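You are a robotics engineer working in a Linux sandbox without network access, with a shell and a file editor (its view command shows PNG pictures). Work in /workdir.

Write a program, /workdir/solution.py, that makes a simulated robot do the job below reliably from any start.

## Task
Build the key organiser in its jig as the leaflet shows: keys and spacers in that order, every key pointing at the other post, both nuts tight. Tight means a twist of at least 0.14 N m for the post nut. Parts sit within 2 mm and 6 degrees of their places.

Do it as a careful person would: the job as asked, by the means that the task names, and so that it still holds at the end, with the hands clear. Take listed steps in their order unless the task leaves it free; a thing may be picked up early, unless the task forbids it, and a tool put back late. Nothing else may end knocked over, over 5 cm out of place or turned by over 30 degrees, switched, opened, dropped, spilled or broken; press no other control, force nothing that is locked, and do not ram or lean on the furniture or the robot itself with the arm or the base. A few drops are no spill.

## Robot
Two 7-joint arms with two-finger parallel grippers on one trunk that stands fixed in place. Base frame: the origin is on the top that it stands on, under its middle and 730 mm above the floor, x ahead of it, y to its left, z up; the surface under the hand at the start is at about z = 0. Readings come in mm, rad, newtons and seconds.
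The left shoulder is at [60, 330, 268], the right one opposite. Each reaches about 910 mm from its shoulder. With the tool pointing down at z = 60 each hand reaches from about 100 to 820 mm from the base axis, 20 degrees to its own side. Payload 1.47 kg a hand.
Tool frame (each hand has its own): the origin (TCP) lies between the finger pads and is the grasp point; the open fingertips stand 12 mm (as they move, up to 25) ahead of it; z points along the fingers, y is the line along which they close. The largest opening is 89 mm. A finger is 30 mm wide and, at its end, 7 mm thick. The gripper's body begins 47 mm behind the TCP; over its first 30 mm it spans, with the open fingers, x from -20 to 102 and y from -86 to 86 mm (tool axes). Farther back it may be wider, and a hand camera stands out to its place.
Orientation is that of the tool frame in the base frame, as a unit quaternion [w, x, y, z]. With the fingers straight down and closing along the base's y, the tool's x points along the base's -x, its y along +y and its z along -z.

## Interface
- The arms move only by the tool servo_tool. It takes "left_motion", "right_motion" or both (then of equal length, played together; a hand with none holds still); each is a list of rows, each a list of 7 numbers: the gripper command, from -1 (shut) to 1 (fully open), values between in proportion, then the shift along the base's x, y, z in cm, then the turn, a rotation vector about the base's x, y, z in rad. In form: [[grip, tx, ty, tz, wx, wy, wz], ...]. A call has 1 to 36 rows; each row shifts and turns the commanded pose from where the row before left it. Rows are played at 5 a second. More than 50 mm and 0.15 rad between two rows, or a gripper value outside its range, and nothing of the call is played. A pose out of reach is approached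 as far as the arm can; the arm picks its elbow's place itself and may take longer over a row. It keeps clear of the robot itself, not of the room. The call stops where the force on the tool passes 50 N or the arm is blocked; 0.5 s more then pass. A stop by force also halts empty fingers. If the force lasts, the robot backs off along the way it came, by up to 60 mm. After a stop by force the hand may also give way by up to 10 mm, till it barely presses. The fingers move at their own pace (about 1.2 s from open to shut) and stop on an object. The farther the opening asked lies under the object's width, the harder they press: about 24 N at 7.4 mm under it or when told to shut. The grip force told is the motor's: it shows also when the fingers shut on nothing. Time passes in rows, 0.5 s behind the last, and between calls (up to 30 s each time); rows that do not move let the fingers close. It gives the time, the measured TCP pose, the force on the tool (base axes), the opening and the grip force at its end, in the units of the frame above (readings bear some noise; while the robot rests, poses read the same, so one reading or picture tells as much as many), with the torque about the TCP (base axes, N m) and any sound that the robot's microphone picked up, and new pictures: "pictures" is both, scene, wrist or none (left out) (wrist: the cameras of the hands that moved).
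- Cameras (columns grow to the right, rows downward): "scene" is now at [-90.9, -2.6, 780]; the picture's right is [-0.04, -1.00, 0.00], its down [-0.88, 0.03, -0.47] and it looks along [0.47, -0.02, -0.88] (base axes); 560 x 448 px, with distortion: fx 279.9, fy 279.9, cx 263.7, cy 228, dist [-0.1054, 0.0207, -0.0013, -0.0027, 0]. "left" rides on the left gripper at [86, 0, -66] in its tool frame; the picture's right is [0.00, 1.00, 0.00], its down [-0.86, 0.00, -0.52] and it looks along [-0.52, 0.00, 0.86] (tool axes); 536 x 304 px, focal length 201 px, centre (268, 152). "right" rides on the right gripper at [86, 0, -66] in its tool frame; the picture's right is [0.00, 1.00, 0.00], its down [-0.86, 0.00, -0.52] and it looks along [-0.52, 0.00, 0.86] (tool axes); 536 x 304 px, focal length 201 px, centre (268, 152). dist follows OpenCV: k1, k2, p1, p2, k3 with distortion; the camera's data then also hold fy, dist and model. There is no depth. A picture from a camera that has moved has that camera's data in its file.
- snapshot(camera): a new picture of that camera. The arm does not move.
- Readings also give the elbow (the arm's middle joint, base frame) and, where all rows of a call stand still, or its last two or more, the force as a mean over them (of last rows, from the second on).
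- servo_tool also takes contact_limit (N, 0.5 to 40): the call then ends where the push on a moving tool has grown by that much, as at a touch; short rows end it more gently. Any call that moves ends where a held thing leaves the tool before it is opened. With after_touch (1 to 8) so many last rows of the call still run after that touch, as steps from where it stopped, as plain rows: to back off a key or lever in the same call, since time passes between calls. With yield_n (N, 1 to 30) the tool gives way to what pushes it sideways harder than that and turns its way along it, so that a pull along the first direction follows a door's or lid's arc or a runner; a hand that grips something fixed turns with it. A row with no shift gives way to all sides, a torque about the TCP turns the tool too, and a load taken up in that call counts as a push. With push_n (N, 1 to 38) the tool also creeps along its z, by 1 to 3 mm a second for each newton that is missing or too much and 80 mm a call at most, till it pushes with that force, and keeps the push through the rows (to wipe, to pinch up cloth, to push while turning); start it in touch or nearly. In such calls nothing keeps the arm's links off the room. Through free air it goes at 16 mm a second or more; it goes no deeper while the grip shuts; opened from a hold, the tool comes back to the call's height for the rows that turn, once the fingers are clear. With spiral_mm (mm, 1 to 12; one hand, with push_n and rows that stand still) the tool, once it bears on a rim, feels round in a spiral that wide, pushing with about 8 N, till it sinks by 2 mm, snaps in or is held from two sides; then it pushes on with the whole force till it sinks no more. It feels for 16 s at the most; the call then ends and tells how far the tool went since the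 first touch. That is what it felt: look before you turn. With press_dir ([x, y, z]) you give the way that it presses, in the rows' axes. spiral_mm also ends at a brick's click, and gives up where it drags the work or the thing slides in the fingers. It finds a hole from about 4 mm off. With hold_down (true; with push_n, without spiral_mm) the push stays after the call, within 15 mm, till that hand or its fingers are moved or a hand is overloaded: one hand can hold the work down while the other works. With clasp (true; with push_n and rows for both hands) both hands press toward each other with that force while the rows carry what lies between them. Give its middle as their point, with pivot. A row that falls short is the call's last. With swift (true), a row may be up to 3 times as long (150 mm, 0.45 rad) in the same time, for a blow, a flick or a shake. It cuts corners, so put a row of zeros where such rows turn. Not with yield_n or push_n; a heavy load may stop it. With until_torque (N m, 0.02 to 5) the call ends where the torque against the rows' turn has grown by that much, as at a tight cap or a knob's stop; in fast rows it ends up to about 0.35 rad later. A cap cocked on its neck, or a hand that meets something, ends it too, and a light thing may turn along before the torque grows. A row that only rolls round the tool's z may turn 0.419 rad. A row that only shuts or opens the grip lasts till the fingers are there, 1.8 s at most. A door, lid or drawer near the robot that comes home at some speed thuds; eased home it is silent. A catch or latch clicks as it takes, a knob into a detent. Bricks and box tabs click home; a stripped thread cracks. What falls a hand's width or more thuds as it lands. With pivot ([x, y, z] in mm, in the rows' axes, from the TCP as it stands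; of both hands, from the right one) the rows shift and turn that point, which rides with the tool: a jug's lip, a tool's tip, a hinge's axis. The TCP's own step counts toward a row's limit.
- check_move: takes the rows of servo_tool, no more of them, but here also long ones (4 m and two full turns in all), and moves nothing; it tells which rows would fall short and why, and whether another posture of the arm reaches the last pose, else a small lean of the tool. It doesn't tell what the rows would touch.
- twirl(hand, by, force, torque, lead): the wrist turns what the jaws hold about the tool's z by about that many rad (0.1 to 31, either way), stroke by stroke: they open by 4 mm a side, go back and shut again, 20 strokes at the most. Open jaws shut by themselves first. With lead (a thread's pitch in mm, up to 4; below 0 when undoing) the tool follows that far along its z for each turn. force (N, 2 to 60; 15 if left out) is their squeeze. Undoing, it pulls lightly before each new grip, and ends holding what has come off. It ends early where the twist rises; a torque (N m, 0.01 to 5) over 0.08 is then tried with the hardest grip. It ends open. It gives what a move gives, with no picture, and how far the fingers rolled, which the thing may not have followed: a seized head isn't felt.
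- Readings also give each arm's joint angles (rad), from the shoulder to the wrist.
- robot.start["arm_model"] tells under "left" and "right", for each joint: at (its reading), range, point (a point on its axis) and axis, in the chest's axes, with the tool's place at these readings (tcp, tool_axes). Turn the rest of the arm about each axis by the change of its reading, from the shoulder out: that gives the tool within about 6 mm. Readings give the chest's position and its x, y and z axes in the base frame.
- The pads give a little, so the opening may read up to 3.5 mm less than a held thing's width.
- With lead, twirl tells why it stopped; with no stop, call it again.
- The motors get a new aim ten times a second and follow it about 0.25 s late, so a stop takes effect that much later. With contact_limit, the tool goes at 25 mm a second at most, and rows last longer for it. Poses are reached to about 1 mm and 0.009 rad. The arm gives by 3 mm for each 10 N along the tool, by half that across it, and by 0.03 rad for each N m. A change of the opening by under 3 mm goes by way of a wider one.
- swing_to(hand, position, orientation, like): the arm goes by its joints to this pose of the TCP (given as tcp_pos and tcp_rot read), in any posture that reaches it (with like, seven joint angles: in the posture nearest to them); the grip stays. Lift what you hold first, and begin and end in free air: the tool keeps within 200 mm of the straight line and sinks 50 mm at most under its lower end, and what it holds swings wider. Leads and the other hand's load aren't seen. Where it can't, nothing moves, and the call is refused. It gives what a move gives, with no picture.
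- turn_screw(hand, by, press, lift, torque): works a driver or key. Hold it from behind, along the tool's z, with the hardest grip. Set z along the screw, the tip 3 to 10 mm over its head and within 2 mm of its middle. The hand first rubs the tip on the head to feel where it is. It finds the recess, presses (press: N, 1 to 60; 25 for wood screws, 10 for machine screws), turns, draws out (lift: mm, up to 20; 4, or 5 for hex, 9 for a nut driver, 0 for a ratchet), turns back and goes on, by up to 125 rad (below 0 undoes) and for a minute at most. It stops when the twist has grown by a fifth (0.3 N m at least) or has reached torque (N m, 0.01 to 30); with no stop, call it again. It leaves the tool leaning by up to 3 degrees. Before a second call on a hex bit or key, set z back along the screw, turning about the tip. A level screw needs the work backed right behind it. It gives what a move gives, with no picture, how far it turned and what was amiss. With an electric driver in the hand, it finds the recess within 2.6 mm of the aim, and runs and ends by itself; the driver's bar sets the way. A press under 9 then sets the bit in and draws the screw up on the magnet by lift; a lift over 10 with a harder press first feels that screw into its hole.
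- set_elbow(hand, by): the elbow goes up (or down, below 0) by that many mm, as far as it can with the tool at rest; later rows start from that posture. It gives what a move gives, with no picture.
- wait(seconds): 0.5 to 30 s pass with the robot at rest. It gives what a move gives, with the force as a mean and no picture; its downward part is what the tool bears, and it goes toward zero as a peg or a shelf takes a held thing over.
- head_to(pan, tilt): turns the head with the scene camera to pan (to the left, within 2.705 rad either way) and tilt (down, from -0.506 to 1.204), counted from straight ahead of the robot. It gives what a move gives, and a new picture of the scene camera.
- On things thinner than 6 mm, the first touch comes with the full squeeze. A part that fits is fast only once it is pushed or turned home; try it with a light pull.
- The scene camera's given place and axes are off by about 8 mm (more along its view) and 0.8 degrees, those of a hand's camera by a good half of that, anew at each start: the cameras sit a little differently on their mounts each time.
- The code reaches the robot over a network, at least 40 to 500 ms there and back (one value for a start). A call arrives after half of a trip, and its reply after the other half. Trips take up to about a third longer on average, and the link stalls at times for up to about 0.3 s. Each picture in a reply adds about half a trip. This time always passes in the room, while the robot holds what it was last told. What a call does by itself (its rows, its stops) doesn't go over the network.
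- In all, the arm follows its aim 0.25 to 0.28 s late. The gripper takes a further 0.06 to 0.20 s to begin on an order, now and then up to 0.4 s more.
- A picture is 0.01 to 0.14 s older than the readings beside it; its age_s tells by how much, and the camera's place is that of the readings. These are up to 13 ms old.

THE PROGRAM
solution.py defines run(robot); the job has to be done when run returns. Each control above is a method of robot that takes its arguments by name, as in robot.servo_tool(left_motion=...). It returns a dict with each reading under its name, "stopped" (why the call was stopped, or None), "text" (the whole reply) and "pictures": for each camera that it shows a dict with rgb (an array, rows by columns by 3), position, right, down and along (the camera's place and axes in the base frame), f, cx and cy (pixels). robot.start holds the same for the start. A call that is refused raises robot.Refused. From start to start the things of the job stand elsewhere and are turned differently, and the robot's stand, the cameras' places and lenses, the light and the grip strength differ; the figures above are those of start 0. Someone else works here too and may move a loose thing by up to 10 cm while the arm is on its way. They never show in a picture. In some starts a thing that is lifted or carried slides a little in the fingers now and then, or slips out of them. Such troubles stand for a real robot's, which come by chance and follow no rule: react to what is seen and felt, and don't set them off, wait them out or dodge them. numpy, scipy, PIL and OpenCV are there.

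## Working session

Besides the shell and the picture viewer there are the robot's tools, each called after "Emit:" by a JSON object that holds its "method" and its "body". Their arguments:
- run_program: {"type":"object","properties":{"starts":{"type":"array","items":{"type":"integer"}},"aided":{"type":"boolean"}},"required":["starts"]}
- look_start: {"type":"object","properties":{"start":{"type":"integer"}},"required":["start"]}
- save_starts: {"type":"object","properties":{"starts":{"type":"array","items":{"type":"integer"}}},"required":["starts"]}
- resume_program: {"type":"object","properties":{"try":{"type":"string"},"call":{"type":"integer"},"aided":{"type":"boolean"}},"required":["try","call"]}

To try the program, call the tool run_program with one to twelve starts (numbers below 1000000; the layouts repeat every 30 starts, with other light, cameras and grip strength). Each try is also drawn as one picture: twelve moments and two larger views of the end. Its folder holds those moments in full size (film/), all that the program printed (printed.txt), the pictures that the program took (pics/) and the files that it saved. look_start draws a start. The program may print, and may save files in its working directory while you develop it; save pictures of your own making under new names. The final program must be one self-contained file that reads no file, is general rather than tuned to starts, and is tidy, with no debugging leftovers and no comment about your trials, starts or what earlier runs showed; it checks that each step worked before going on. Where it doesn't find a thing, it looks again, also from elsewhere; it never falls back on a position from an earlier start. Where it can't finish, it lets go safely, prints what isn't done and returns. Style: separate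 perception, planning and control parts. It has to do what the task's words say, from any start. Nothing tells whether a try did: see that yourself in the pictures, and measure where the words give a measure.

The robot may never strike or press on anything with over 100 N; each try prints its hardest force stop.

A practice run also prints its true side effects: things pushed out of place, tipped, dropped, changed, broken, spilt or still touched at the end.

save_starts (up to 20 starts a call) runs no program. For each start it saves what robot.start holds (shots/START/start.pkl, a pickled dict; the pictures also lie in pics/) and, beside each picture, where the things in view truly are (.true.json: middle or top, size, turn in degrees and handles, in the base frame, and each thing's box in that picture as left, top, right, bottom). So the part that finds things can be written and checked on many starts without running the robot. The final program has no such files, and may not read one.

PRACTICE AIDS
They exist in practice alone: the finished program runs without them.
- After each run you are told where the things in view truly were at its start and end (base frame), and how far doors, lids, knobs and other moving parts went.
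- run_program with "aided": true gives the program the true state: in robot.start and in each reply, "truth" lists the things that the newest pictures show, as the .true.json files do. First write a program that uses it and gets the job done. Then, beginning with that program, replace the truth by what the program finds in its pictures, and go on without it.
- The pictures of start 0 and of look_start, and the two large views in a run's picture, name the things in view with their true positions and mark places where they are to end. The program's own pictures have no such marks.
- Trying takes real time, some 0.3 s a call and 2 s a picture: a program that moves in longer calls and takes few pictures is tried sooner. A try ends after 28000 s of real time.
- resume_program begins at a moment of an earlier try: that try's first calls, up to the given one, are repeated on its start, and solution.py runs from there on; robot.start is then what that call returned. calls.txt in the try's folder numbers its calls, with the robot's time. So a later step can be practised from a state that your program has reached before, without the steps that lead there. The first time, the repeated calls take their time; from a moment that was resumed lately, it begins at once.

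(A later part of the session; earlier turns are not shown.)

Emit:
{"method": "run_program", "body": {"starts": [90,115,92,103,104,117,95,96,97,118,101,102], "aided": true}}

```text
start 90: the program ran to its end; ended at 364 s after 201 calls; force stops 0; side effects: none; picture: runs/016_start90/film.png
truly, at the start (base frame, mm): house key middle [410.0, 328.0, 25.0], turned -90.0 degrees; key spacer middle [410.0, -144.0, 25.0], turned -90.0 degrees; house key middle [290.0, 228.0, 25.0], turned -90.0 degrees; key spacer middle [410.0, -199.0, 25.0], turned -90.0 degrees; house key middle [410.0, 228.0, 25.0], turned -90.0 degrees; key spacer middle [410.0, -254.0, 25.0], turned -90.0 degrees; house key middle [290.0, 328.0, 25.0], turned -90.0 degrees; key spacer middle [350.0, -171.0, 25.0], turned -90.0 degrees; house key middle [350.0, 278.0, 25.0], turned -90.0 degrees; key spacer middle [350.0, -226.0, 25.0], turned -90.0 degrees; organiser cover middle [255.0, 46.0, 25.0], turned -90.0 degrees; post nut middle [301.0, -87.0, 20.0], turned -14.0 degrees; post nut middle [172.0, -214.0, 5.0], turned -161.0 degrees; organiser back middle [345.0, 29.0, 52.0], turned -90.0 degrees; key organiser leaflet middle [630.0, 54.0, 133.0], turned -91.0 degrees; key organiser work board middle [350.0, 46.0, 19.0], turned -90.0 degrees
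truly, at the end (base frame, mm): house key middle [410.0, 328.0, 25.0], turned -90.0 degrees; key spacer middle [410.0, -144.0, 25.0], turned -90.0 degrees; house key middle [290.0, 228.0, 25.0], turned -90.0 degrees; key spacer middle [410.0, -199.0, 25.0], turned -90.0 degrees; house key middle [410.0, 228.0, 25.0], turned -90.0 degrees; key spacer middle [410.0, -254.0, 25.0], turned -90.0 degrees; house key middle [290.0, 328.0, 25.0], turned -90.0 degrees; key spacer middle [350.0, -171.0, 25.0], turned -90.0 degrees; house key middle [350.0, 278.0, 25.0], turned -90.0 degrees; key spacer middle [350.0, -226.0, 25.0], turned -90.0 degrees; organiser cover middle [255.0, 46.0, 25.0], turned -90.0 degrees; post nut middle [345.0, 15.0, 71.0], turned -172.0 degrees; post nut middle [345.0, 79.0, 71.0], turned 53.0 degrees

start 115: the program ran to its end; ended at 323 s after 191 calls; force stops 0; side effects: none; picture: runs/016_start115/film.png
truly, at the start (base frame, mm): house key middle [410.0, 228.0, 25.0], turned -90.0 degrees; key spacer middle [410.0, -244.0, 25.0], turned -90.0 degrees; house key middle [290.0, 128.0, 25.0], turned -90.0 degrees; key spacer middle [410.0, -299.0, 25.0], turned -90.0 degrees; house key middle [410.0, 128.0, 25.0], turned -90.0 degrees; key spacer middle [410.0, -354.0, 25.0], turned -90.0 degrees; house key middle [290.0, 228.0, 25.0], turned -90.0 degrees; key spacer middle [350.0, -271.0, 25.0], turned -90.0 degrees; house key middle [350.0, 178.0, 25.0], turned -90.0 degrees; key spacer middle [350.0, -326.0, 25.0], turned -90.0 degrees; organiser cover middle [255.0, -54.0, 25.0], turned -90.0 degrees; post nut middle [236.0, -250.0, 20.0], turned -66.0 degrees; post nut middle [167.0, -292.0, 5.0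], turned 67.0 degrees; organiser back middle [345.0, -71.0, 52.0], turned -90.0 degrees; key organiser work board middle [350.0, -54.0, 19.0], turned -90.0 degrees; key organiser leaflet middle [631.0, -80.0, 133.0], turned -92.0 degrees
truly, at the end (base frame, mm): house key middle [410.0, 228.0, 25.0], turned -90.0 degrees; key spacer middle [410.0, -244.0, 25.0], turned -90.0 degrees; house key middle [290.0, 128.0, 25.0], turned -90.0 degrees; key spacer middle [410.0, -299.0, 25.0], turned -90.0 degrees; house key middle [410.0, 128.0, 25.0], turned -90.0 degrees; key spacer middle [410.0, -354.0, 25.0], turned -90.0 degrees; house key middle [290.0, 228.0, 25.0], turned -90.0 degrees; key spacer middle [350.0, -271.0, 25.0], turned -90.0 degrees; house key middle [350.0, 178.0, 25.0], turned -90.0 degrees; key spacer middle [350.0, -326.0, 25.0], turned -90.0 degrees; organiser cover middle [255.0, -54.0, 25.0], turned -90.0 degrees; post nut middle [345.0, -85.0, 71.0], turned 140.0 degrees; post nut middle [345.0, -21.0, 71.0], turned -126.0 degrees; label feeder middle [246.0, 761.0, 38.0], turned -90.0 degrees; key fob box middle [30.0, 724.0, 11.0], turned 1.0 degrees; organiser back middle [345.0, -71.0, 52.0], turned -90.0 degrees

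start 92: the program ran to its end; ended at 331 s after 214 calls; force stops 0; side effects: none; picture: runs/016_start92/film.png
truly, at the start (base frame, mm): house key middle [410.0, 328.0, 25.0], turned -90.0 degrees; key spacer middle [410.0, -144.0, 25.0], turned -90.0 degrees; house key middle [290.0, 228.0, 25.0], turned -90.0 degrees; key spacer middle [410.0, -199.0, 25.0], turned -90.0 degrees; house key middle [410.0, 228.0, 25.0], turned -90.0 degrees; key spacer middle [410.0, -254.0, 25.0], turned -90.0 degrees; house key middle [290.0, 328.0, 25.0], turned -90.0 degrees; key spacer middle [350.0, -171.0, 25.0], turned -90.0 degrees; house key middle [350.0, 278.0, 25.0], turned -90.0 degrees; key spacer middle [350.0, -226.0, 25.0], turned -90.0 degrees; organiser cover middle [255.0, 46.0, 25.0], turned -90.0 degrees; post nut middle [160.0, -153.0, 5.0], turned -165.0 degrees; post nut middle [194.0, -224.0, 10.0], turned 90.0 degrees; key organiser leaflet middle [625.0, 8.0, 133.0], turned -89.0 degrees; organiser back middle [345.0, 29.0, 52.0], turned -90.0 degrees; key organiser work board middle [350.0, 46.0, 19.0], turned -90.0 degrees
truly, at the end (base frame, mm): house key middle [410.0, 328.0, 25.0], turned -90.0 degrees; key spacer middle [410.0, -144.0, 25.0], turned -90.0 degrees; house key middle [290.0, 228.0, 25.0], turned -90.0 degrees; key spacer middle [410.0, -199.0, 25.0], turned -90.0 degrees; house key middle [410.0, 228.0, 25.0], turned -90.0 degrees; key spacer middle [410.0, -254.0, 25.0], turned -90.0 degrees; house key middle [290.0, 328.0, 25.0], turned -90.0 degrees; key spacer middle [350.0, -171.0, 25.0], turned -90.0 degrees; house key middle [350.0, 278.0, 25.0], turned -90.0 degrees; key spacer middle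 [350.0, -226.0, 25.0], turned -90.0 degrees; organiser cover middle [255.0, 46.0, 25.0], turned -90.0 degrees; post nut middle [345.0, 14.0, 71.0], turned 42.0 degrees; post nut middle [345.0, 78.0, 71.0], turned -96.0 degrees

start 103: the program ran to its end; ended at 351 s after 177 calls; force stops 0; side effects: none; picture: runs/016_start103/film.png
truly, at the start (base frame, mm): house key middle [410.0, 328.0, 25.0], turned -90.0 degrees; key spacer middle [410.0, -144.0, 25.0], turned -90.0 degrees; house key middle [290.0, 228.0, 25.0], turned -90.0 degrees; key spacer middle [410.0, -199.0, 25.0], turned -90.0 degrees; house key middle [410.0, 228.0, 25.0], turned -90.0 degrees; key spacer middle [410.0, -254.0, 25.0], turned -90.0 degrees; house key middle [290.0, 328.0, 25.0], turned -90.0 degrees; key spacer middle [350.0, -171.0, 25.0], turned -90.0 degrees; house key middle [350.0, 278.0, 25.0], turned -90.0 degrees; key spacer middle [350.0, -226.0, 25.0], turned -90.0 degrees; organiser cover middle [255.0, 46.0, 25.0], turned -90.0 degrees; post nut middle [245.0, -129.0, 20.0], turned -103.0 degrees; post nut middle [187.0, -228.0, 10.0], turned 89.0 degrees; organiser back middle [345.0, 29.0, 52.0], turned -90.0 degrees; key organiser leaflet middle [625.0, 65.0, 133.0], turned -91.0 degrees; key organiser work board middle [350.0, 46.0, 19.0], turned -90.0 degrees
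truly, at the end (base frame, mm): house key middle [410.0, 328.0, 25.0], turned -90.0 degrees; key spacer middle [410.0, -144.0, 25.0], turned -90.0 degrees; house key middle [290.0, 228.0, 25.0], turned -90.0 degrees; key spacer middle [410.0, -199.0, 25.0], turned -90.0 degrees; house key middle [410.0, 228.0, 25.0], turned -90.0 degrees; key spacer middle [410.0, -254.0, 25.0], turned -90.0 degrees; house key middle [290.0, 328.0, 25.0], turned -90.0 degrees; key spacer middle [350.0, -171.0, 25.0], turned -90.0 degrees; house key middle [350.0, 278.0, 25.0], turned -90.0 degrees; key spacer middle [350.0, -226.0, 25.0], turned -90.0 degrees; organiser cover middle [255.0, 46.0, 25.0], turned -90.0 degrees; post nut middle [345.0, 14.0, 71.0], turned 103.0 degrees; post nut middle [345.0, 78.0, 71.0], turned -21.0 degrees

start 104: the program ran to its end; ended at 337 s after 161 calls; force stops 0; side effects: none; picture: runs/016_start104/film.png
truly, at the start (base frame, mm): house key middle [360.0, 278.0, 25.0], turned -90.0 degrees; key spacer middle [360.0, -194.0, 25.0], turned -90.0 degrees; house key middle [240.0, 178.0, 25.0], turned -90.0 degrees; key spacer middle [360.0, -249.0, 25.0], turned -90.0 degrees; house key middle [360.0, 178.0, 25.0], turned -90.0 degrees; key spacer middle [360.0, -304.0, 25.0], turned -90.0 degrees; house key middle [240.0, 278.0, 25.0], turned -90.0 degrees; key spacer middle [300.0, -221.0, 25.0], turned -90.0 degrees; house key middle [300.0, 228.0, 25.0], turned -90.0 degrees; key spacer middle [300.0, -276.0, 25.0], turned -90.0 degrees; organiser cover middle [205.0, -4.0, 25.0], turned -90.0 degrees; post nut middle [248.0, -293.0, 20.0], turned 178.0 degrees; key organiser leaflet middle [569.0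, 72.0, 133.0], turned -91.0 degrees; organiser back middle [295.0, -21.0, 52.0], turned -90.0 degrees; key organiser work board middle [300.0, -4.0, 19.0], turned -90.0 degrees
truly, at the end (base frame, mm): house key middle [360.0, 278.0, 25.0], turned -90.0 degrees; key spacer middle [360.0, -194.0, 25.0], turned -90.0 degrees; house key middle [240.0, 178.0, 25.0], turned -90.0 degrees; key spacer middle [360.0, -249.0, 25.0], turned -90.0 degrees; house key middle [360.0, 178.0, 25.0], turned -90.0 degrees; key spacer middle [360.0, -304.0, 25.0], turned -90.0 degrees; house key middle [240.0, 278.0, 25.0], turned -90.0 degrees; key spacer middle [300.0, -221.0, 25.0], turned -90.0 degrees; house key middle [300.0, 228.0, 25.0], turned -90.0 degrees; key spacer middle [300.0, -276.0, 25.0], turned -90.0 degrees; organiser cover middle [205.0, -4.0, 25.0], turned -90.0 degrees; post nut middle [295.0, 28.0, 71.0], turned 174.0 degrees; post nut middle [295.0, -36.0, 71.0], turned 22.0 degrees; label feeder middle [196.0, 811.0, 38.0], turned -90.0 degrees

start 117: the program ran to its end; ended at 408 s after 195 calls; force stops 0; side effects: none; picture: runs/016_start117/film.png
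truly, at the start (base frame, mm): house key middle [410.0, 328.0, 25.0], turned -90.0 degrees; key spacer middle [410.0, -144.0, 25.0], turned -90.0 degrees; house key middle [290.0, 228.0, 25.0], turned -90.0 degrees; key spacer middle [410.0, -199.0, 25.0], turned -90.0 degrees; house key middle [410.0, 228.0, 25.0], turned -90.0 degrees; key spacer middle [410.0, -254.0, 25.0], turned -90.0 degrees; house key middle [290.0, 328.0, 25.0], turned -90.0 degrees; key spacer middle [350.0, -171.0, 25.0], turned -90.0 degrees; house key middle [350.0, 278.0, 25.0], turned -90.0 degrees; key spacer middle [350.0, -226.0, 25.0], turned -90.0 degrees; organiser cover middle [255.0, 46.0, 25.0], turned -90.0 degrees; post nut middle [245.0, -126.0, 20.0], turned 50.0 degrees; post nut middle [187.0, -239.0, 10.0], turned -89.0 degrees; organiser back middle [345.0, 29.0, 52.0], turned -90.0 degrees; key organiser leaflet middle [614.0, 64.0, 133.0], turned -89.0 degrees; key organiser work board middle [350.0, 46.0, 19.0], turned -90.0 degrees
truly, at the end (base frame, mm): house key middle [410.0, 328.0, 25.0], turned -90.0 degrees; key spacer middle [410.0, -144.0, 25.0], turned -90.0 degrees; house key middle [290.0, 228.0, 25.0], turned -90.0 degrees; key spacer middle [410.0, -199.0, 25.0], turned -90.0 degrees; house key middle [410.0, 228.0, 25.0], turned -90.0 degrees; key spacer middle [410.0, -254.0, 25.0], turned -90.0 degrees; house key middle [290.0, 328.0, 25.0], turned -90.0 degrees; key spacer middle [350.0, -171.0, 25.0], turned -90.0 degrees; house key middle [350.0, 278.0, 25.0], turned -90.0 degrees; key spacer middle [350.0, -226.0, 25.0], turned -90.0 degrees; organiser cover middle [255.0, 46.0, 25.0], turned -90.0 degrees; post nut middle [345.0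, 14.0, 71.0], turned -101.0 degrees; post nut middle [345.0, 78.0, 71.0], turned 54.0 degrees

start 95: the program ran to its end; ended at 395 s after 271 calls; force stops 0; side effects: none; picture: runs/016_start95/film.png
truly, at the start (base frame, mm): house key middle [360.0, 278.0, 25.0], turned -90.0 degrees; key spacer middle [360.0, -194.0, 25.0], turned -90.0 degrees; house key middle [240.0, 178.0, 25.0], turned -90.0 degrees; key spacer middle [360.0, -249.0, 25.0], turned -90.0 degrees; house key middle [360.0, 178.0, 25.0], turned -90.0 degrees; key spacer middle [360.0, -304.0, 25.0], turned -90.0 degrees; house key middle [240.0, 278.0, 25.0], turned -90.0 degrees; key spacer middle [300.0, -221.0, 25.0], turned -90.0 degrees; house key middle [300.0, 228.0, 25.0], turned -90.0 degrees; key spacer middle [300.0, -276.0, 25.0], turned -90.0 degrees; organiser cover middle [205.0, -4.0, 25.0], turned -90.0 degrees; post nut middle [139.0, -193.0, 5.0], turned 29.0 degrees; post nut middle [191.0, -280.0, 20.0], turned -115.0 degrees; organiser back middle [295.0, -21.0, 52.0], turned -90.0 degrees; key organiser leaflet middle [578.0, 34.0, 133.0], turned -91.0 degrees; key organiser work board middle [300.0, -4.0, 19.0], turned -90.0 degrees
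truly, at the end (base frame, mm): house key middle [360.0, 278.0, 25.0], turned -90.0 degrees; key spacer middle [360.0, -194.0, 25.0], turned -90.0 degrees; house key middle [240.0, 178.0, 25.0], turned -90.0 degrees; key spacer middle [360.0, -249.0, 25.0], turned -90.0 degrees; house key middle [360.0, 178.0, 25.0], turned -90.0 degrees; key spacer middle [360.0, -304.0, 25.0], turned -90.0 degrees; house key middle [240.0, 278.0, 25.0], turned -90.0 degrees; key spacer middle [300.0, -221.0, 25.0], turned -90.0 degrees; house key middle [300.0, 228.0, 25.0], turned -90.0 degrees; key spacer middle [300.0, -276.0, 25.0], turned -90.0 degrees; organiser cover middle [205.0, -4.0, 25.0], turned -90.0 degrees; post nut middle [295.0, 28.0, 71.0], turned 41.0 degrees; post nut middle [295.0, -36.0, 71.0], turned -103.0 degrees; label feeder middle [196.0, 811.0, 38.0], turned -90.0 degrees

start 96: the program ran to its end; ended at 297 s after 156 calls; force stops 0; side effects: none; picture: runs/016_start96/film.png
truly, at the start (base frame, mm): house key middle [410.0, 178.0, 25.0], turned -90.0 degrees; key spacer middle [410.0, -294.0, 25.0], turned -90.0 degrees; house key middle [290.0, 78.0, 25.0], turned -90.0 degrees; key spacer middle [410.0, -349.0, 25.0], turned -90.0 degrees; house key middle [410.0, 78.0, 25.0], turned -90.0 degrees; key spacer middle [410.0, -404.0, 25.0], turned -90.0 degrees; house key middle [290.0, 178.0, 25.0], turned -90.0 degrees; key spacer middle [350.0, -321.0, 25.0], turned -90.0 degrees; house key middle [350.0, 128.0, 25.0], turned -90.0 degrees; key spacer middle [350.0, -376.0, 25.0], turned -90.0 degrees; organiser cover middle [255.0, -104.0, 25.0], turned -90.0 degrees; post nut middle [190.0, -302.0,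 5.0], turned -41.0 degrees; post nut middle [242.0, -356.0, 20.0], turned 58.0 degrees; organiser back middle [345.0, -121.0, 52.0], turned -90.0 degrees; key organiser work board middle [350.0, -104.0, 19.0], turned -90.0 degrees; key organiser leaflet middle [629.0, -83.0, 133.0], turned -90.0 degrees
truly, at the end (base frame, mm): house key middle [410.0, 178.0, 25.0], turned -90.0 degrees; key spacer middle [410.0, -294.0, 25.0], turned -90.0 degrees; house key middle [290.0, 78.0, 25.0], turned -90.0 degrees; key spacer middle [410.0, -349.0, 25.0], turned -90.0 degrees; house key middle [410.0, 78.0, 25.0], turned -90.0 degrees; key spacer middle [410.0, -404.0, 25.0], turned -90.0 degrees; house key middle [290.0, 178.0, 25.0], turned -90.0 degrees; key spacer middle [350.0, -321.0, 25.0], turned -90.0 degrees; house key middle [350.0, 128.0, 25.0], turned -90.0 degrees; key spacer middle [350.0, -376.0, 25.0], turned -90.0 degrees; organiser cover middle [255.0, -104.0, 25.0], turned -90.0 degrees; post nut middle [345.0, -71.0, 71.0], turned -144.0 degrees; post nut middle [345.0, -135.0, 71.0], turned -100.0 degrees; label feeder middle [246.0, 711.0, 38.0], turned -90.0 degrees; key fob box middle [30.0, 674.0, 11.0], turned 1.0 degrees; organiser back middle [345.0, -121.0, 52.0], turned -90.0 degrees

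start 97: the program ran to its end; ended at 369 s after 196 calls; force stops 0; side effects: none; picture: runs/016_start97/film.png
truly, at the start (base frame, mm): house key middle [410.0, 328.0, 25.0], turned -90.0 degrees; key spacer middle [410.0, -144.0, 25.0], turned -90.0 degrees; house key middle [290.0, 228.0, 25.0], turned -90.0 degrees; key spacer middle [410.0, -199.0, 25.0], turned -90.0 degrees; house key middle [410.0, 228.0, 25.0], turned -90.0 degrees; key spacer middle [410.0, -254.0, 25.0], turned -90.0 degrees; house key middle [290.0, 328.0, 25.0], turned -90.0 degrees; key spacer middle [350.0, -171.0, 25.0], turned -90.0 degrees; house key middle [350.0, 278.0, 25.0], turned -90.0 degrees; key spacer middle [350.0, -226.0, 25.0], turned -90.0 degrees; organiser cover middle [255.0, 46.0, 25.0], turned -90.0 degrees; post nut middle [187.0, -96.0, 5.0], turned -175.0 degrees; post nut middle [189.0, -200.0, 5.0], turned 178.0 degrees; organiser back middle [345.0, 29.0, 52.0], turned -90.0 degrees; key organiser work board middle [350.0, 46.0, 19.0], turned -90.0 degrees; key organiser leaflet middle [629.0, 33.0, 133.0], turned -89.0 degrees
truly, at the end (base frame, mm): house key middle [410.0, 328.0, 25.0], turned -90.0 degrees; key spacer middle [410.0, -144.0, 25.0], turned -90.0 degrees; house key middle [290.0, 228.0, 25.0], turned -90.0 degrees; key spacer middle [410.0, -199.0, 25.0], turned -90.0 degrees; house key middle [410.0, 228.0, 25.0], turned -90.0 degrees; key spacer middle [410.0, -254.0, 25.0], turned -90.0 degrees; house key middle [290.0, 328.0, 25.0], turned -90.0 degrees; key spacer middle [350.0, -171.0, 25.0], turned -90.0 degrees; house key middle [350.0, 278.0, 25.0], turned -90.0 degrees; key spacer middle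 [350.0, -226.0, 25.0], turned -90.0 degrees; organiser cover middle [255.0, 46.0, 25.0], turned -90.0 degrees; post nut middle [345.0, 78.0, 71.0], turned 6.0 degrees; post nut middle [345.0, 14.0, 71.0], turned -175.0 degrees

start 118: the program ran to its end; ended at 321 s after 178 calls; force stops 0; side effects: none; picture: runs/016_start118/film.png
truly, at the start (base frame, mm): house key middle [410.0, 228.0, 25.0], turned -90.0 degrees; key spacer middle [410.0, -244.0, 25.0], turned -90.0 degrees; house key middle [290.0, 128.0, 25.0], turned -90.0 degrees; key spacer middle [410.0, -299.0, 25.0], turned -90.0 degrees; house key middle [410.0, 128.0, 25.0], turned -90.0 degrees; key spacer middle [410.0, -354.0, 25.0], turned -90.0 degrees; house key middle [290.0, 228.0, 25.0], turned -90.0 degrees; key spacer middle [350.0, -271.0, 25.0], turned -90.0 degrees; house key middle [350.0, 178.0, 25.0], turned -90.0 degrees; key spacer middle [350.0, -326.0, 25.0], turned -90.0 degrees; organiser cover middle [255.0, -54.0, 25.0], turned -90.0 degrees; post nut middle [239.0, -258.0, 20.0], turned -64.0 degrees; post nut middle [182.0, -300.0, 5.0], turned -34.0 degrees; organiser back middle [345.0, -71.0, 52.0], turned -90.0 degrees; key organiser work board middle [350.0, -54.0, 19.0], turned -90.0 degrees; key organiser leaflet middle [629.0, -127.0, 133.0], turned -93.0 degrees
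truly, at the end (base frame, mm): house key middle [410.0, 228.0, 25.0], turned -90.0 degrees; key spacer middle [410.0, -244.0, 25.0], turned -90.0 degrees; house key middle [290.0, 128.0, 25.0], turned -90.0 degrees; key spacer middle [410.0, -299.0, 25.0], turned -90.0 degrees; house key middle [410.0, 128.0, 25.0], turned -90.0 degrees; key spacer middle [410.0, -354.0, 25.0], turned -90.0 degrees; house key middle [290.0, 228.0, 25.0], turned -90.0 degrees; key spacer middle [350.0, -271.0, 25.0], turned -90.0 degrees; house key middle [350.0, 178.0, 25.0], turned -90.0 degrees; key spacer middle [350.0, -326.0, 25.0], turned -90.0 degrees; organiser cover middle [255.0, -54.0, 25.0], turned -90.0 degrees; post nut middle [345.0, -86.0, 71.0], turned 149.0 degrees; post nut middle [345.0, -22.0, 71.0], turned -50.0 degrees; label feeder middle [246.0, 761.0, 38.0], turned -90.0 degrees; key fob box middle [30.0, 724.0, 11.0], turned 1.0 degrees; organiser back middle [345.0, -71.0, 52.0], turned -90.0 degrees

start 101: the program ran to its end; ended at 358 s after 236 calls; force stops 0; side effects: none; picture: runs/016_start101/film.png
truly, at the start (base frame, mm): house key middle [410.0, 178.0, 25.0], turned -90.0 degrees; key spacer middle [410.0, -294.0, 25.0], turned -90.0 degrees; house key middle [290.0, 78.0, 25.0], turned -90.0 degrees; key spacer middle [410.0, -349.0, 25.0], turned -90.0 degrees; house key middle [410.0, 78.0, 25.0], turned -90.0 degrees; key spacer middle [410.0, -404.0, 25.0], turned -90.0 degrees; house key middle [290.0, 178.0, 25.0], turned -90.0 degrees; key spacer middle [350.0, -321.0, 25.0], turned -90.0 degrees; house key middle [350.0, 128.0, 25.0], turned -90.0 degrees; key spacer middle [350.0, -376.0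, 25.0], turned -90.0 degrees; organiser cover middle [255.0, -104.0, 25.0], turned -90.0 degrees; post nut middle [301.0, -268.0, 20.0], turned 151.0 degrees; post nut middle [201.0, -339.0, 20.0], turned 166.0 degrees; organiser back middle [345.0, -121.0, 52.0], turned -90.0 degrees; key organiser work board middle [350.0, -104.0, 19.0], turned -90.0 degrees; key organiser leaflet middle [620.0, -117.0, 133.0], turned -88.0 degrees
truly, at the end (base frame, mm): house key middle [410.0, 178.0, 25.0], turned -90.0 degrees; key spacer middle [410.0, -294.0, 25.0], turned -90.0 degrees; house key middle [290.0, 78.0, 25.0], turned -90.0 degrees; key spacer middle [410.0, -349.0, 25.0], turned -90.0 degrees; house key middle [410.0, 78.0, 25.0], turned -90.0 degrees; key spacer middle [410.0, -404.0, 25.0], turned -90.0 degrees; house key middle [290.0, 178.0, 25.0], turned -90.0 degrees; key spacer middle [350.0, -321.0, 25.0], turned -90.0 degrees; house key middle [350.0, 128.0, 25.0], turned -90.0 degrees; key spacer middle [350.0, -376.0, 25.0], turned -90.0 degrees; organiser cover middle [255.0, -104.0, 25.0], turned -90.0 degrees; post nut middle [345.0, -136.0, 71.0], turned -3.0 degrees; post nut middle [345.0, -72.0, 71.0], turned 174.0 degrees; label feeder middle [246.0, 711.0, 38.0], turned -90.0 degrees; organiser back middle [345.0, -121.0, 52.0], turned -91.0 degrees; key fob box middle [30.0, 674.0, 11.0], turned 1.0 degrees

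start 102: the program ran to its end; ended at 578 s after 658 calls; force stops 0; side effects: none; picture: runs/016_start102/film.png
truly, at the start (base frame, mm): house key middle [360.0, 228.0, 25.0], turned -90.0 degrees; key spacer middle [360.0, -244.0, 25.0], turned -90.0 degrees; house key middle [240.0, 128.0, 25.0], turned -90.0 degrees; key spacer middle [360.0, -299.0, 25.0], turned -90.0 degrees; house key middle [360.0, 128.0, 25.0], turned -90.0 degrees; key spacer middle [360.0, -354.0, 25.0], turned -90.0 degrees; house key middle [240.0, 228.0, 25.0], turned -90.0 degrees; key spacer middle [300.0, -271.0, 25.0], turned -90.0 degrees; house key middle [300.0, 178.0, 25.0], turned -90.0 degrees; key spacer middle [300.0, -326.0, 25.0], turned -90.0 degrees; organiser cover middle [205.0, -54.0, 25.0], turned -90.0 degrees; post nut middle [152.0, -269.0, 20.0], turned 161.0 degrees; post nut middle [196.0, -297.0, 20.0], turned -83.0 degrees; key organiser leaflet middle [576.0, 27.0, 133.0], turned -92.0 degrees; organiser back middle [295.0, -71.0, 52.0], turned -90.0 degrees; key organiser work board middle [300.0, -54.0, 19.0], turned -90.0 degrees
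truly, at the end (base frame, mm): house key middle [360.0, 228.0, 25.0], turned -90.0 degrees; key spacer middle [360.0, -244.0, 25.0], turned -90.0 degrees; house key middle [240.0, 128.0, 25.0], turned -90.0 degrees; key spacer middle [360.0, -299.0, 25.0], turned -90.0 degrees; house key middle [360.0, 128.0, 25.0], turned -90.0 degrees; key spacer middle [360.0, -354.0, 25.0], turned -90.0 degrees; house key middle [240.0, 228.0, 25.0], turned -90.0 degrees; key spacer middle [300.0, -271.0, 25.0], turned -90.0 degrees; house key middle [300.0, 178.0, 25.0], turned -90.0 degrees; key spacer middle [300.0, -326.0, 25.0], turned -90.0 degrees; organiser cover middle [205.0, -54.0, 25.0], turned -90.0 degrees; post nut middle [295.0, -22.0, 71.0], turned 124.0 degrees; post nut middle [295.0, -86.0, 71.0], turned -90.0 degrees; label feeder middle [196.0, 761.0, 38.0], turned -90.0 degrees; organiser back middle [295.0, -71.0, 52.0], turned -90.0 degrees
[297] nut on the far post (layer 7): the right hand can't get at it
```

```bash
cd /workdir; cut -c1-250 runs/016_start102/log.txt | grep -v "find_parts\|\] open" | tail -50; for s in 90 115 92 103 104 117 95 96 97 118 101; do echo == $s; grep -h "find_post\|touch_down\|SHORT\|STOP\|TEXT\|END" runs/016_start$s/log.txt | cut -c1-110; done
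```

```text
[  35.5] apply [299.56 -53.81  15.  ] 1082 [ 1.31 -0.17 -5.61  0.07  0.4   0.05] [299.56 -53.81  14.43] 0.0 [208, 160, 175, 110, 114, 169, 183, 106] (0s)
[  35.5] find_jig [294.79 -53.51  69.2 ] 90.02 (0s)
[  81.7] apply [300.01 -53.81  15.  ] 1091 [ 0.86 -4.78  0.42 -0.21 -0.31 -0.19] [300.01 -53.81  15.56] 0.01 [245, 156, 175, 123, 118, 160, 182, 105] (0s)
[  81.7] find_jig [295.28 -53.62  69.2 ] 89.96 (0s)
[ 119.0] PRINT done: find the work
[ 131.0] measure_nut #20+3 [ 196.52 -297.04   20.  ] [0. 0. 1.] score 0.61 False -0.46 None [('post nut', [196.0, -297.0, 20.0], -83.0, 0)] (0s)
[ 188.6] shut_on True 20.2 [ 202.2 -297.5   43.7] -180 -12 [ 0.3 -0.1  0.4] 27.4 (2s)
[ 202.3] set_down -12 [-0.65 -0.   24.36] [ 183.8 -170.4  114.2] -30 (11s)
[ 211.1] measure_nut #23+3 [ 190.55 -174.28   20.  ] [0. 0. 1.] score 0.54 False -0.39 None [('post nut', [190.0, -174.0, 20.0], 67.0, 0)] (0s)
[ 225.1] shut_on True 19.9 [ 190.6 -174.5   42.1] -90 0 [-0.4  0.5 -0.3] 28.1 (2s)
[ 229.6] measure_held #26 nut expected [ 0.25 -0.   22.1 ] 90.08 seen [ 0.22  0.08 22.1 ] 90.08 score 0.29 w 19.9 tool [294.8 -85.7 112.4] [('post nut', [-0.3, 0.2, 22.4], 66.0, 0)] (0s)
[ 235.3] touch_down -0.4 [ 0.5  0.1 -0.1] (4s)
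[ 250.6] find_post True [-0.11  0.31 -1.2 ] [ 0.  -2.8  0.1] (10s)
[ 279.9] _twirl 9 0.19 15 [-0.6  0.5 -0.6] [-0.02, 0.05, -0.03] [294.6 -85.6  94.9] -246 9.01 4 30.9 (29s)
[ 282.2] measure_on_post #27 nut height 3.0 score 0.56 black [] (0s)
[ 282.2] SHORT height 3.0
[ 282.2] PRINT done: put the nut on the post by the ring (layer 7)
[ 297.4] measure_nut #28+3 [ 152.53 -268.95   20.  ] [0. 0. 1.] score 0.36 False -0.25 None [('post nut', [152.0, -269.0, 20.0], 161.0, 0)] (0s)
[ 297.4] PRINT nut on the far post (layer 7): the right hand can't get at it
[ 427.3] measure_nut #31+3 [ 152.54 -268.83   20.  ] [0. 0. 1.] score 0.41 False -0.23 None [('post nut', [152.0, -269.0, 20.0], 161.0, 0)] (0s)
[ 479.9] shut_on True 19.7 [ 156.9 -266.1   43.5] -150 -12 [-0.2 -0.3 -0.5] 27.8 (1s)
[ 492.4] set_down -12 [-0.2   0.   24.05] [ 184.5 -170.6  114.2] -30 (10s)
[ 501.3] measure_nut #34+3 [ 191.67 -174.84   20.  ] [0. 0. 1.] score 0.52 False -0.41 None [('post nut', [191.0, -175.0, 20.0], -79.0, 0)] (0s)
[ 512.0] shut_on True 19.5 [ 191.4 -175.1   41.9] -90 0 [ 0.4 -0.5  1. ] 27.9 (1s)
[ 516.7] measure_held #37 nut expected [ 0.14  0.   21.9 ] 90.0 seen [-0.39  0.06 21.9 ] 90.0 score 0.41 w 19.5 tool [297.1 -20.9 113.6] [('post nut', [-0.0, -0.3, 21.6], -79.0, 1)] (0s)
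[ 521.9] touch_down -0.3 [0.  0.1 0.9] (4s)
[ 535.2] find_post True [-0.85  0.4  -1.7 ] [-0.1  0.1 -0.3] (10s)
[ 564.7] _twirl 9 0.19 15 [-0.2 -0.6 -0.2] [0.0, 0.04, 0.0] [295.  -21.9  93.6] -246 9.01 4 30.7 (30s)
[ 567.1] measure_on_post #38 nut height 3.0 score 0.44 black [] (0s)
[ 567.1] SHORT height 3.0
[ 567.1] PRINT done: put the nut on the far post (layer 7)
[ 578.3] END real 854.82
== 90
[ 149.3] touch_down -0.4 [-0.1  0.4 -0.3] (6s)
[ 164.4] find_post True [ 0.81  0.07 -1.8 ] [ 0.   0.  -0.4] (12s)
[ 196.5] SHORT height 3.5
[ 304.5] touch_down -0.3 [ 0.  -0.1  0.7] (4s)
[ 321.4] find_post True [-0.67  0.15 -1.4 ] [ 0.2 -0.2  0. ] (14s)
[ 353.5] SHORT height 3.5
[ 363.9] END real 448.04
== 115
[ 121.5] touch_down -0.6 [ 0.1 -0.1  0.8] (4s)
[ 129.4] find_post True [ 0.   -0.24 -1.3 ] [-0.1  1.2 -1.1] (6s)
[ 161.1] SHORT height 2.5
[ 271.0] touch_down -0.5 [ 0.2 -0.3  0.6] (4s)
[ 279.6] find_post True [-0.05  0.01 -1.3 ] [ 0.4 -0.6 -0.1] (6s)
[ 310.7] SHORT height 4.5
[ 322.5] END real 447.58
== 92
[ 121.1] touch_down -0.4 [-0.6 -0.5  1.7] (5s)
[ 148.6] find_post True [-0.35  0.6  -1.6 ] [ 0.7  0.4 -0.2] (25s)
[ 180.3] SHORT height 3.0
[ 276.8] touch_down -0.5 [ 0.3 -0.8  0.9] (4s)
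[ 289.4] find_post True [-0.3   0.15 -1.5 ] [2.  2.2 1. ] (10s)
[ 321.0] SHORT height 2.5
[ 330.7] END real 453.17
== 103
[ 136.0] touch_down -0.6 [ 0.  -0.1  0.6] (4s)
[ 148.1] find_post True [-0.3   0.21 -1.7 ] [-0.3  0.6  0.1] (9s)
[ 183.5] SHORT height 3.0
[ 297.7] touch_down -0.7 [-0.4 -0.9  1.3] (4s)
[ 308.8] find_post True [ 0.15  0.15 -1.6 ] [ 0.4  0.8 -0.8] (7s)
[ 341.0] SHORT height 4.0
[ 351.2] END real 427.84
== 104
[ 149.7] touch_down -0.4 [0.7 0.7 1.8] (4s)
[ 162.6] find_post True [ 0.2  -0.11 -1.3 ] [-0.2 -0.1 -0.1] (10s)
[ 194.9] SHORT height 3.0
[ 279.8] touch_down -0.5 [ 0.7 -0.3  1.2] (4s)
[ 293.9] find_post True [ 0.03  0.34 -1.8 ] [-1.1 -0.4  0.8] (10s)
[ 325.8] SHORT height 2.5
[ 337.3] END real 439.93
== 117
[ 158.4] touch_down -0.3 [0.1 0.3 0.9] (4s)
[ 178.7] find_post True [-0.82  0.53 -1.3 ] [ 1.4  1.1 -0.9] (18s)
[ 214.3] SHORT height 2.5
[ 346.1] touch_down -0.5 [ 0.4 -0.1  0.5] (5s)
[ 366.5] find_post True [ 0.1   0.01 -1.3 ] [0.4 0.5 0. ] (16s)
[ 399.5] SHORT height 3.0
[ 407.3] END real 474.52
== 95
[ 202.3] touch_down -0.4 [-0.3  0.   0.5] (4s)
[ 215.0] find_post True [ 0.47  0.17 -1.6 ] [-0.6  0.3  1.1] (8s)
[ 247.2] SHORT height 3.0
[ 341.8] touch_down -0.5 [-0.1 -0.6  1. ] (5s)
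[ 352.6] find_post True [-0.27  0.05 -1.9 ] [0.  0.8 0.1] (8s)
[ 384.8] SHORT height 4.0
[ 395.2] END real 525.11
== 96
[ 122.1] touch_down -0.3 [-0.6  0.2 -1. ] (3s)
[ 136.1] find_post True [ 0.09 -0.09 -1.7 ] [-1.4 -0.3  0.3] (12s)
[ 167.9] SHORT height 3.0
[ 242.2] touch_down -0.2 [ 0.9 -0.7  0.8] (3s)
[ 252.2] find_post True [-0.66  0.06 -1.3 ] [ 0.7 -1.3 -1.2] (7s)
[ 286.6]   STOP right the grip shut on nothing [345.2 -72.1 100.8] [-0.1 -0.1  0.3]
[ 289.1] SHORT height 4.0
[ 296.5] END real 402.74
== 97
[ 188.6] touch_down -0.3 [-0.5 -0.5  0.4] (3s)
[ 203.9] find_post True [-1.05  0.24 -1.3 ] [-0.4 -0.5  2.7] (12s)
[ 236.6] SHORT height 2.5
[ 312.4] touch_down -0.7 [ 0.1 -0.9  0.1] (6s)
[ 327.1] find_post True [ 0.22 -0.07 -1.8 ] [-0.1  0.3  0. ] (11s)
[ 358.9] SHORT height 3.0
[ 368.9] END real 480.78
== 118
[ 139.7] touch_down -0.3 [ 0.3 -0.3  1. ] (3s)
[ 149.2] find_post True [-0.09 -0.25 -1.4 ] [ 0.7  1.2 -0.5] (7s)
[ 181.7] SHORT height 2.5
[ 265.0] touch_down -0.5 [ 0.  -0.2  0.4] (4s)
[ 276.4] find_post True [ 0.03  0.47 -1.6 ] [ 0.2 -1.2 -0.5] (7s)
[ 308.1] SHORT height 4.0
[ 320.5] END real 439.2
== 101
[ 156.4] touch_down -0.5 [-0.2  0.6 -0.8] (4s)
[ 169.4] find_post True [ 0.12  0.1  -1.4 ] [-0.3 -0.1 -0.9] (11s)
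[ 201.1] SHORT height 3.0
[ 304.1] touch_down -0.4 [ 0.1 -1.1  0.4] (4s)
[ 315.1] find_post True [-0.42  0.45 -1.9 ] [ 0.5 -1.1  0.8] (9s)
[ 347.6] SHORT height 3.5
[ 357.6] END real 495.6
```

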